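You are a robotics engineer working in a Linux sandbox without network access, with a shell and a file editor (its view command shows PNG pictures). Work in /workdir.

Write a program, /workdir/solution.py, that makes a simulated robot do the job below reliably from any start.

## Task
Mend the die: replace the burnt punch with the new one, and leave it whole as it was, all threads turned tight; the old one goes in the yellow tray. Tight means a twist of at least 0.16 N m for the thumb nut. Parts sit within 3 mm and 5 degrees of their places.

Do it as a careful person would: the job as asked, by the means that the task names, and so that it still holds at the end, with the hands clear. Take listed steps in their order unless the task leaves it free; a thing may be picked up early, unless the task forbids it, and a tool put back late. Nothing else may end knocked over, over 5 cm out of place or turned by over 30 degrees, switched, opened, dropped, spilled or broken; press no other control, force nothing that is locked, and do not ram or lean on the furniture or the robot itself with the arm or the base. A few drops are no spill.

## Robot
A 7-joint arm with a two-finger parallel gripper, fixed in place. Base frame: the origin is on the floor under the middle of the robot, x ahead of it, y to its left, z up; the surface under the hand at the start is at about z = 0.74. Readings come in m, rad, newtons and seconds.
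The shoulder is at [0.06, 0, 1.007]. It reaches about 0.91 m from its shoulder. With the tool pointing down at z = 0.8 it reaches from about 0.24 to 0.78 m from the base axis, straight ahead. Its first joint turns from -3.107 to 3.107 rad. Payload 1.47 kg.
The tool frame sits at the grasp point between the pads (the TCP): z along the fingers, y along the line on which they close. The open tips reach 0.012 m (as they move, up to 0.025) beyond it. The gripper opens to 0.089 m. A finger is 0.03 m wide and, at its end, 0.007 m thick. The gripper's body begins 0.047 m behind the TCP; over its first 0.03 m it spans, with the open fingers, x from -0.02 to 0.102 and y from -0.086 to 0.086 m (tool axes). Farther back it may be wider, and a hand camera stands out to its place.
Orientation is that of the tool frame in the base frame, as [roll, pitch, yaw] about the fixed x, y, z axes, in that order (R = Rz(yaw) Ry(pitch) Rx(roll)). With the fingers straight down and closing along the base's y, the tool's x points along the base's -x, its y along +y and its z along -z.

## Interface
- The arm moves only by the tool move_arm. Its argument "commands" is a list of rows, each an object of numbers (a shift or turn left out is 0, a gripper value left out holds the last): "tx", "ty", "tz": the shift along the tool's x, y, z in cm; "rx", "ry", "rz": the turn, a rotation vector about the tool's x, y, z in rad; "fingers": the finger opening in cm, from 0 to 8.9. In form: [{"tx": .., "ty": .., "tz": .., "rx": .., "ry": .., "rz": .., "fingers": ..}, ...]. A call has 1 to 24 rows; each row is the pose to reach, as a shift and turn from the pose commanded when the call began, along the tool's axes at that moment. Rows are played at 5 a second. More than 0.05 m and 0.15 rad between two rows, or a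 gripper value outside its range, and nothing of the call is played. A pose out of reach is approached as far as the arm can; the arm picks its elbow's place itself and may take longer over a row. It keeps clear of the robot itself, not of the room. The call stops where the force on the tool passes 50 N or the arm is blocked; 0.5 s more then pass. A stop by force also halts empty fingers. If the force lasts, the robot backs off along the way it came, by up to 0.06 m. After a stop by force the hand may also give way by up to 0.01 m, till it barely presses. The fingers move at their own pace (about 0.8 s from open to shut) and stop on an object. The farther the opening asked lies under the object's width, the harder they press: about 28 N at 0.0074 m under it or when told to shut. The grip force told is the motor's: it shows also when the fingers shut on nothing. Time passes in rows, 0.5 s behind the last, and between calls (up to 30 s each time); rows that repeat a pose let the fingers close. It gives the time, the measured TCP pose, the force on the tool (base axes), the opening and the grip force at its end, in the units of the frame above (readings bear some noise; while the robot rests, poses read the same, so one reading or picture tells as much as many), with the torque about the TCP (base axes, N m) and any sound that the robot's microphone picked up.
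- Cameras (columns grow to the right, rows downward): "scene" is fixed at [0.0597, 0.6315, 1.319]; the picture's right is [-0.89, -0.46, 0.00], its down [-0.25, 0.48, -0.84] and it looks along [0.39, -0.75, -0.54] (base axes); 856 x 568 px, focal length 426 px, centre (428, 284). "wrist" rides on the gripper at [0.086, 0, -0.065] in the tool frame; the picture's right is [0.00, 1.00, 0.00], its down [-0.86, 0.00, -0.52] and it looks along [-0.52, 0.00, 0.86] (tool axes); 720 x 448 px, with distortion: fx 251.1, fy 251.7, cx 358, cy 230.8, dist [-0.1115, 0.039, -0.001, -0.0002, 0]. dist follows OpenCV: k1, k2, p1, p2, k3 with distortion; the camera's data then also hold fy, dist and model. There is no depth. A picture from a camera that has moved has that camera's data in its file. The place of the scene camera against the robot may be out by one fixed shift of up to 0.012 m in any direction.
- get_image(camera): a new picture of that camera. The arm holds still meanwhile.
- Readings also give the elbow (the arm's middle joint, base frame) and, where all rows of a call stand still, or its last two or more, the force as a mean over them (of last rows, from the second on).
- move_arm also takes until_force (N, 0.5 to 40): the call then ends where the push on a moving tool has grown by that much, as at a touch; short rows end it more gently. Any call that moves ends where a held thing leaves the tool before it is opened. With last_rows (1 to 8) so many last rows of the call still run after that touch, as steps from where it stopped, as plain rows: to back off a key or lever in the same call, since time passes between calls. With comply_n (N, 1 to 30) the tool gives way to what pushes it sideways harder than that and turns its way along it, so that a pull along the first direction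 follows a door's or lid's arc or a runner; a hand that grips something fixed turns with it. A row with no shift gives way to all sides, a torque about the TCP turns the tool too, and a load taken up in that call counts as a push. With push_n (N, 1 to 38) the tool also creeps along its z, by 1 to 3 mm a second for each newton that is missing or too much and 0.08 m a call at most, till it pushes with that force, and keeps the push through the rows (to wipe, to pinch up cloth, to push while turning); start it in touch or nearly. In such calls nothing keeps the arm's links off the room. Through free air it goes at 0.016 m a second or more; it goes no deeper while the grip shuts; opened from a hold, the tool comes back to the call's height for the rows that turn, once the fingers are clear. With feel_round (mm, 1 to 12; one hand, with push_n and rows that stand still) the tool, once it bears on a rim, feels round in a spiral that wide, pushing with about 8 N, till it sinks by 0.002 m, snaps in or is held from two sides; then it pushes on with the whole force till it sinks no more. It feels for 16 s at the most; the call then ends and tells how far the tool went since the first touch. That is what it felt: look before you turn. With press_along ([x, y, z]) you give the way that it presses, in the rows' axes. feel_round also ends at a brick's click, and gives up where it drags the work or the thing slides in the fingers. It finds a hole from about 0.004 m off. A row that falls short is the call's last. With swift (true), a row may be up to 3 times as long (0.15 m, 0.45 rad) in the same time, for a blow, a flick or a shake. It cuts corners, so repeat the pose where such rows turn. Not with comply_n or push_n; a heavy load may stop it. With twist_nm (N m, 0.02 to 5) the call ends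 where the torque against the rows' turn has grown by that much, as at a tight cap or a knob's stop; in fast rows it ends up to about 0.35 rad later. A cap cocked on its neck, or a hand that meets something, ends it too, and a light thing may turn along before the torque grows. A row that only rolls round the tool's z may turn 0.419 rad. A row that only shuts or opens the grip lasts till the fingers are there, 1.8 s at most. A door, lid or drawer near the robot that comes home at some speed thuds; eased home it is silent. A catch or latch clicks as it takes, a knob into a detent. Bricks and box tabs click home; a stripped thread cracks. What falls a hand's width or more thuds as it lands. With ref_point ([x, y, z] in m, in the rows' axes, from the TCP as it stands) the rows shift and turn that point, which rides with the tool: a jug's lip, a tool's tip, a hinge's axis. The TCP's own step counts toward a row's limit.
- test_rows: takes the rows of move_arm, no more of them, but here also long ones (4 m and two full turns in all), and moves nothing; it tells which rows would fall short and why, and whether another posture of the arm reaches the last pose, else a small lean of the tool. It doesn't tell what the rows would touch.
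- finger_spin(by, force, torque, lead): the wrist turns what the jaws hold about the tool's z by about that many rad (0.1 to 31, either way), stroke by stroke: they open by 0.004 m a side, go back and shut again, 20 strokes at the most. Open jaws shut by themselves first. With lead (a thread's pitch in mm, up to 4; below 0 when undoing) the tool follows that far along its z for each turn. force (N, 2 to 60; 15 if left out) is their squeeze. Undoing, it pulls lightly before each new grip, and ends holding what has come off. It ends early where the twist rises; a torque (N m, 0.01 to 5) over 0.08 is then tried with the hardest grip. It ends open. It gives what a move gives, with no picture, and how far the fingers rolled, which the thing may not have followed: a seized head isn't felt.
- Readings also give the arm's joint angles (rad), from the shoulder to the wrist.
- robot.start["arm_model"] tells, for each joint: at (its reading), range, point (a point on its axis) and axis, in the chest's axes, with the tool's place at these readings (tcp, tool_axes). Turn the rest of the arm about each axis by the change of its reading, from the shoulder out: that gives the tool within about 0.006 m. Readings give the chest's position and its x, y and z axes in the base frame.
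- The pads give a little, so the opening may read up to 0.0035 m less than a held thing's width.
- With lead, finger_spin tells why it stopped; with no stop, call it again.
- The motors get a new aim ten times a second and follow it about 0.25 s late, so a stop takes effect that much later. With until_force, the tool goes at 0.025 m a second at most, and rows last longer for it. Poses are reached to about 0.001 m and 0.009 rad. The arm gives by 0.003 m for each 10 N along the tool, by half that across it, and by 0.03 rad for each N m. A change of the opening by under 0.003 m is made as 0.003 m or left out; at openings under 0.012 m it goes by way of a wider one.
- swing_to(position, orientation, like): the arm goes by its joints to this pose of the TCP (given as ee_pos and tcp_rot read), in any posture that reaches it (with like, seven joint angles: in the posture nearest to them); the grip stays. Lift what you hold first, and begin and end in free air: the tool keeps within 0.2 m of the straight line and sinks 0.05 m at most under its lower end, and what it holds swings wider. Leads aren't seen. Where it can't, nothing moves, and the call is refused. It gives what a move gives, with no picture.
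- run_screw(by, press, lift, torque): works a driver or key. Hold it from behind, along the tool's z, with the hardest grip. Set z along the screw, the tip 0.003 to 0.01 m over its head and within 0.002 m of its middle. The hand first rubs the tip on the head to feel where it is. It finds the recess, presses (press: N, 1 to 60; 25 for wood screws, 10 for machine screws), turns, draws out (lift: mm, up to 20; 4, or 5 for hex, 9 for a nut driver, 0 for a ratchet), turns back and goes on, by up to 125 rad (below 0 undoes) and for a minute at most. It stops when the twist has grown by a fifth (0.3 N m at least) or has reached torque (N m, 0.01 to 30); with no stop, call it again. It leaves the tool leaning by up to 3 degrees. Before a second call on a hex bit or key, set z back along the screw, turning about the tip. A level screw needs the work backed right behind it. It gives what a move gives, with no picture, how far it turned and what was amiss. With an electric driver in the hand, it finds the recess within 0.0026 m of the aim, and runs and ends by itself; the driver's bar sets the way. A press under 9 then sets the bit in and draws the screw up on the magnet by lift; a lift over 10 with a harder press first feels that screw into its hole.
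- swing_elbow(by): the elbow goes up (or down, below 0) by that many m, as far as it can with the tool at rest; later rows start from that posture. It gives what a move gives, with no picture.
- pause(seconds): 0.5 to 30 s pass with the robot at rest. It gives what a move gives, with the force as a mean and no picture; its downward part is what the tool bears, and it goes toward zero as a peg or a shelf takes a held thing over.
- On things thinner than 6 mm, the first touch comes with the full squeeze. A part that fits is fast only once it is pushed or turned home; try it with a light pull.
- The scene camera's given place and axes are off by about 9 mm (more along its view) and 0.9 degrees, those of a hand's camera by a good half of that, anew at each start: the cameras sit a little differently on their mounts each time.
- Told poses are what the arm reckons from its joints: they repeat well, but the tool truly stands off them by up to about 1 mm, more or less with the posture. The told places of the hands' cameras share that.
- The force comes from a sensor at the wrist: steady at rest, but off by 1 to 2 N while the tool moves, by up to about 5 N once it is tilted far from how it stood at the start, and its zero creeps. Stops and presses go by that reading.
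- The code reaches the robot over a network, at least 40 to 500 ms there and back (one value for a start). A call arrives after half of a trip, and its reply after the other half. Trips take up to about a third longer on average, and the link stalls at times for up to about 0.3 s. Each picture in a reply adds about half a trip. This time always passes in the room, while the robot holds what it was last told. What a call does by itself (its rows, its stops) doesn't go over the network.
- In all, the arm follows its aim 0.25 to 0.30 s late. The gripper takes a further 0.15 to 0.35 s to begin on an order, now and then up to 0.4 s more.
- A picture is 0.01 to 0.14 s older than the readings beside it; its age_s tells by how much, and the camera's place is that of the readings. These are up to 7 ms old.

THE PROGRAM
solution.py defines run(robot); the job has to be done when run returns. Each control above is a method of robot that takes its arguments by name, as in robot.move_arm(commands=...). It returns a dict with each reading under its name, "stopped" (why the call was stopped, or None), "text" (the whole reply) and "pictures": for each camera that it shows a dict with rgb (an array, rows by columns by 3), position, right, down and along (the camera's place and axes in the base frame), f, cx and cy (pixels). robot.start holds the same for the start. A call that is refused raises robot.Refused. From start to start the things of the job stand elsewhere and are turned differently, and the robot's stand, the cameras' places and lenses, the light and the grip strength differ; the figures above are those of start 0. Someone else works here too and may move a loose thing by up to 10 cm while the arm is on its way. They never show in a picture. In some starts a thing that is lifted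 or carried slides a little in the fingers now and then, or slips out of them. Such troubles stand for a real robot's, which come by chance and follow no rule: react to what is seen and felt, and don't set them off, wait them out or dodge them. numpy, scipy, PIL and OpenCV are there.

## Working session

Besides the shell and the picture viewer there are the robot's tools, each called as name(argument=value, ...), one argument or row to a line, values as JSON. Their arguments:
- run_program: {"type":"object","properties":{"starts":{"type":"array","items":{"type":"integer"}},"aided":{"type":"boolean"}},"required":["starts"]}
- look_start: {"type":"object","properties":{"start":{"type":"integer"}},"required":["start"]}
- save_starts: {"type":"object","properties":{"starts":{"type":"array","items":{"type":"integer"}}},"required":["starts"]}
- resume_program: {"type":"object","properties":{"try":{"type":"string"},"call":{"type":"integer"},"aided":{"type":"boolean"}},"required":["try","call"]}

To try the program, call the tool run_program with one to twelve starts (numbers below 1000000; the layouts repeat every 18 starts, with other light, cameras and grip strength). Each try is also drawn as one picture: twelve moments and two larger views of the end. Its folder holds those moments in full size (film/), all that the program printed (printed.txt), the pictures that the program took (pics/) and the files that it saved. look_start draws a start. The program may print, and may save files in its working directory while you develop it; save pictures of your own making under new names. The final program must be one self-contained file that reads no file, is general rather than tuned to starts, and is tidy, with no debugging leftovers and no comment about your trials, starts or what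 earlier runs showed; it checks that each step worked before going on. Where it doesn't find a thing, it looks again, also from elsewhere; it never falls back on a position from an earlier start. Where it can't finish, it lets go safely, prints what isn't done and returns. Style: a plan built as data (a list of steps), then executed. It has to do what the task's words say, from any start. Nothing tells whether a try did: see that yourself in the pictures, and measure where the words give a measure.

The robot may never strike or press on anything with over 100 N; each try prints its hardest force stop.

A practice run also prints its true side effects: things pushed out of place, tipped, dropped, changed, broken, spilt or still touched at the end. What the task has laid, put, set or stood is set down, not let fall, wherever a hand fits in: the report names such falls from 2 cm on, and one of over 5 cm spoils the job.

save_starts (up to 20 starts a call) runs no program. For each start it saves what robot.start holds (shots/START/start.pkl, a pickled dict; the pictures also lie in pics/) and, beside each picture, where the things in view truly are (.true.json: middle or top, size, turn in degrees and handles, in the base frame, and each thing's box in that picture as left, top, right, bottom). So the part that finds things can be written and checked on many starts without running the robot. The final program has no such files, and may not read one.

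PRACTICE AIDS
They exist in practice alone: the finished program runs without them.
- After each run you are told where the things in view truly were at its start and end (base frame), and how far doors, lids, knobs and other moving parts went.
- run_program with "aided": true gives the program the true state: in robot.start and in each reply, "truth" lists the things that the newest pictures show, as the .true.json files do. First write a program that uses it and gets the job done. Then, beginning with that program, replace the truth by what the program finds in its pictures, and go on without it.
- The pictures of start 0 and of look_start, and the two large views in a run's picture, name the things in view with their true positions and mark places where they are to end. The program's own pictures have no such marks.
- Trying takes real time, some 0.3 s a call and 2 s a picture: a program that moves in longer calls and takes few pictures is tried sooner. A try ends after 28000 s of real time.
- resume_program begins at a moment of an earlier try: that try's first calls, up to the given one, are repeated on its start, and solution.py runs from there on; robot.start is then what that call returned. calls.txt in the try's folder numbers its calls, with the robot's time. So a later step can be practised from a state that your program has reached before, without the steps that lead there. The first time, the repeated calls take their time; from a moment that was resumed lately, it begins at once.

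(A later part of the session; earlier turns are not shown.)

resume_program(
  try="039_start350377",
  call=429,
  aided=true,
)

```text
start 350377: the program ran to its end; ended at 1023 s after 64 calls; force stops 0; side effects: none; picture: runs/042_start350377/film.png
truly, at the start (base frame, m): flange pilot middle [0.66, 0.14, 0.775], turned -90.0 degrees; punch plate middle [0.66, 0.14, 0.832], turned -90.0 degrees; black backing bar middle [0.66, 0.14, 0.862], turned -90.0 degrees; blue top plate middle [0.66, 0.14, 0.874], turned -90.0 degrees; silver punch middle [0.66, 0.186, 0.828], turned -90.0 degrees; new punch middle [0.549, -0.085, 0.769], turned 109.0 degrees; die anvil middle [0.66, 0.186, 0.771], turned -90.0 degrees; die spring middle [0.66, 0.228, 0.797], turned -90.0 degrees; die anvil middle [0.66, 0.094, 0.771], turned -90.0 degrees; thumb nut middle [0.66, 0.228, 0.891], turned -90.0 degrees; burnt punch middle [0.66, 0.094, 0.828], turned -90.0 degrees; yellow tray top [0.691, 0.388, 0.744], turned -92.0 degrees
truly, at the end (base frame, m): flange pilot middle [0.66, 0.14, 0.775], turned -90.0 degrees; punch plate middle [0.66, 0.14, 0.832], turned -90.0 degrees; blue top plate middle [0.661, 0.141, 0.874], turned -90.0 degrees; thumb nut middle [0.66, 0.228, 0.891], turned -109.0 degrees; thumb nut middle [0.66, 0.052, 0.891], turned -112.0 degrees; burnt punch middle [0.68, 0.389, 0.773], turned -131.0 degrees; yellow tray top [0.691, 0.388, 0.744], turned -92.0 degrees; leaflet middle [0.884, 0.111, 0.873], turned -86.0 degrees; tape measure middle [0.46, -0.08, 0.773], turned -91.0 degrees; orange solenoid valve middle [0.7, -0.275, 0.765], turned -86.0 degrees; green solenoid valve middle [0.59, -0.275, 0.765],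 turned -88.0 degrees
nuts before [([0.66, 0.228, 0.891], -104.0), ([0.66, 0.052, 0.891], -107.0)]
seen [('punch plate', [0.66, 0.14, 0.832], 0), ('silver punch', [0.66, 0.186, 0.828], 0), ('new punch', [0.66, 0.094, 0.828], 0), ('burnt punch', [0.68, 0.389, 0.773], 0)]
seen [('punch plate', [0.66, 0.14, 0.832], 0), ('silver punch', [0.66, 0.186, 0.828], 0), ('new punch', [0.66, 0.094, 0.828], 0), ('burnt punch', [0.68, 0.389, 0.773], 0)]
left thumb nut highest twist at rest: 0.34
right thumb nut highest twist at rest: 0.55
```

resume_program(
  try="039_start882377",
  call=446,
  aided=true,
)

```text
start 882377: the program ran to its end; ended at 1075 s after 64 calls; force stops 0; side effects: none; picture: runs/043_start882377/film.png
truly, at the start (base frame, m): flange pilot middle [0.61, 0.24, 0.775], turned -90.0 degrees; punch plate middle [0.61, 0.24, 0.832], turned -90.0 degrees; black backing bar middle [0.61, 0.24, 0.862], turned -90.0 degrees; blue top plate middle [0.61, 0.24, 0.874], turned -90.0 degrees; silver punch middle [0.61, 0.286, 0.828], turned -90.0 degrees; new punch middle [0.551, 0.189, 0.769], turned -37.0 degrees; die anvil middle [0.61, 0.286, 0.771], turned -90.0 degrees; die spring middle [0.61, 0.328, 0.797], turned -90.0 degrees; die anvil middle [0.61, 0.194, 0.771], turned -90.0 degrees; die spring middle [0.61, 0.152, 0.797], turned -90.0 degrees; thumb nut middle [0.61, 0.328, 0.891], turned -90.0 degrees; thumb nut middle [0.61, 0.152, 0.891], turned -90.0 degrees; yellow tray top [0.554, 0.482, 0.744], turned -125.0 degrees; tape measure middle [0.41, 0.02, 0.773], turned -91.0 degrees; green solenoid valve middle [0.54, -0.175, 0.765], turned -88.0 degrees; blue solenoid valve middle [0.54, -0.245, 0.765], turned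 -93.0 degrees
truly, at the end (base frame, m): flange pilot middle [0.61, 0.24, 0.775], turned -90.0 degrees; punch plate middle [0.61, 0.24, 0.832], turned -90.0 degrees; black backing bar middle [0.611, 0.24, 0.862], turned -90.0 degrees; blue top plate middle [0.611, 0.241, 0.874], turned -90.0 degrees; silver punch middle [0.61, 0.286, 0.828], turned -90.0 degrees; die anvil middle [0.61, 0.286, 0.771], turned -90.0 degrees; die spring middle [0.61, 0.328, 0.797], turned -90.0 degrees; die anvil middle [0.61, 0.194, 0.771], turned -90.0 degrees; die spring middle [0.61, 0.152, 0.797], turned -90.0 degrees; thumb nut middle [0.61, 0.328, 0.891], turned -115.0 degrees; thumb nut middle [0.61, 0.152, 0.891], turned -32.0 degrees; burnt punch middle [0.554, 0.482, 0.773], turned -67.0 degrees; yellow tray top [0.554, 0.482, 0.744], turned -125.0 degrees; leaflet middle [0.8, 0.125, 0.873], turned -90.0 degrees; tape measure middle [0.41, 0.02, 0.773], turned -91.0 degrees; orange solenoid valve middle [0.65, -0.175, 0.765], turned -86.0 degrees
nuts before [([0.61, 0.328, 0.891], -110.0), ([0.61, 0.152, 0.891], -32.0)]
seen [('punch plate', [0.61, 0.24, 0.832], 0), ('silver punch', [0.61, 0.286, 0.828], 0), ('new punch', [0.611, 0.194, 0.828], 0), ('burnt punch', [0.554, 0.482, 0.773], 0)]
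seen [('punch plate', [0.61, 0.24, 0.832], 0), ('silver punch', [0.61, 0.286, 0.828], 0), ('new punch', [0.611, 0.194, 0.828], 0), ('burnt punch', [0.554, 0.482, 0.773], 0)]
left thumb nut highest twist at rest: 0.62
right thumb nut highest twist at rest: 0.57
```

```bash
cd /workdir; cp dev/final_v1.py solution.py; md5sum solution.py runs/039_start882377/solution.py
```

```text
ec1f2775a21d47c55def35fdcc693ef0  solution.py
ec1f2775a21d47c55def35fdcc693ef0  runs/039_start882377/solution.py
```

```bash
cd /workdir; P=$(ls runs/03[349]_start*/printed.txt); echo tries $(echo $P | wc -w) mended $(grep -l "is mended" $P | wc -l) slips $(cat $P | grep -c slipped) in $(grep -l slipped $P | wc -l) moved $(cat $P | grep -c "not where"); cat $P | grep -v -E "slipped|not where|is mended" | grep .; cmp solution.py dev/final_v1.py && tail -n 14 solution.py
```

```text
tries 30 mended 30 slips 19 in 10 moved 6
start the right thumb nut: the arm was stopped on its way
turn the left thumb nut tight: the left thumb nut does not get tight
put the top plate back: the top plate did not go home
            if isinstance(trouble, Lost):
                break
    return False


def run(robot):
    job = Job(robot)
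    for number, step in enumerate(PLAN):
        if not attempt(job, *step):
            print('Not done: ' + '; '.join(name for name, *_ in PLAN[number:]) + '.')
            break
    else:
        print('The die is mended.')
    attempt(job, 'withdraw', Job.withdraw)
```

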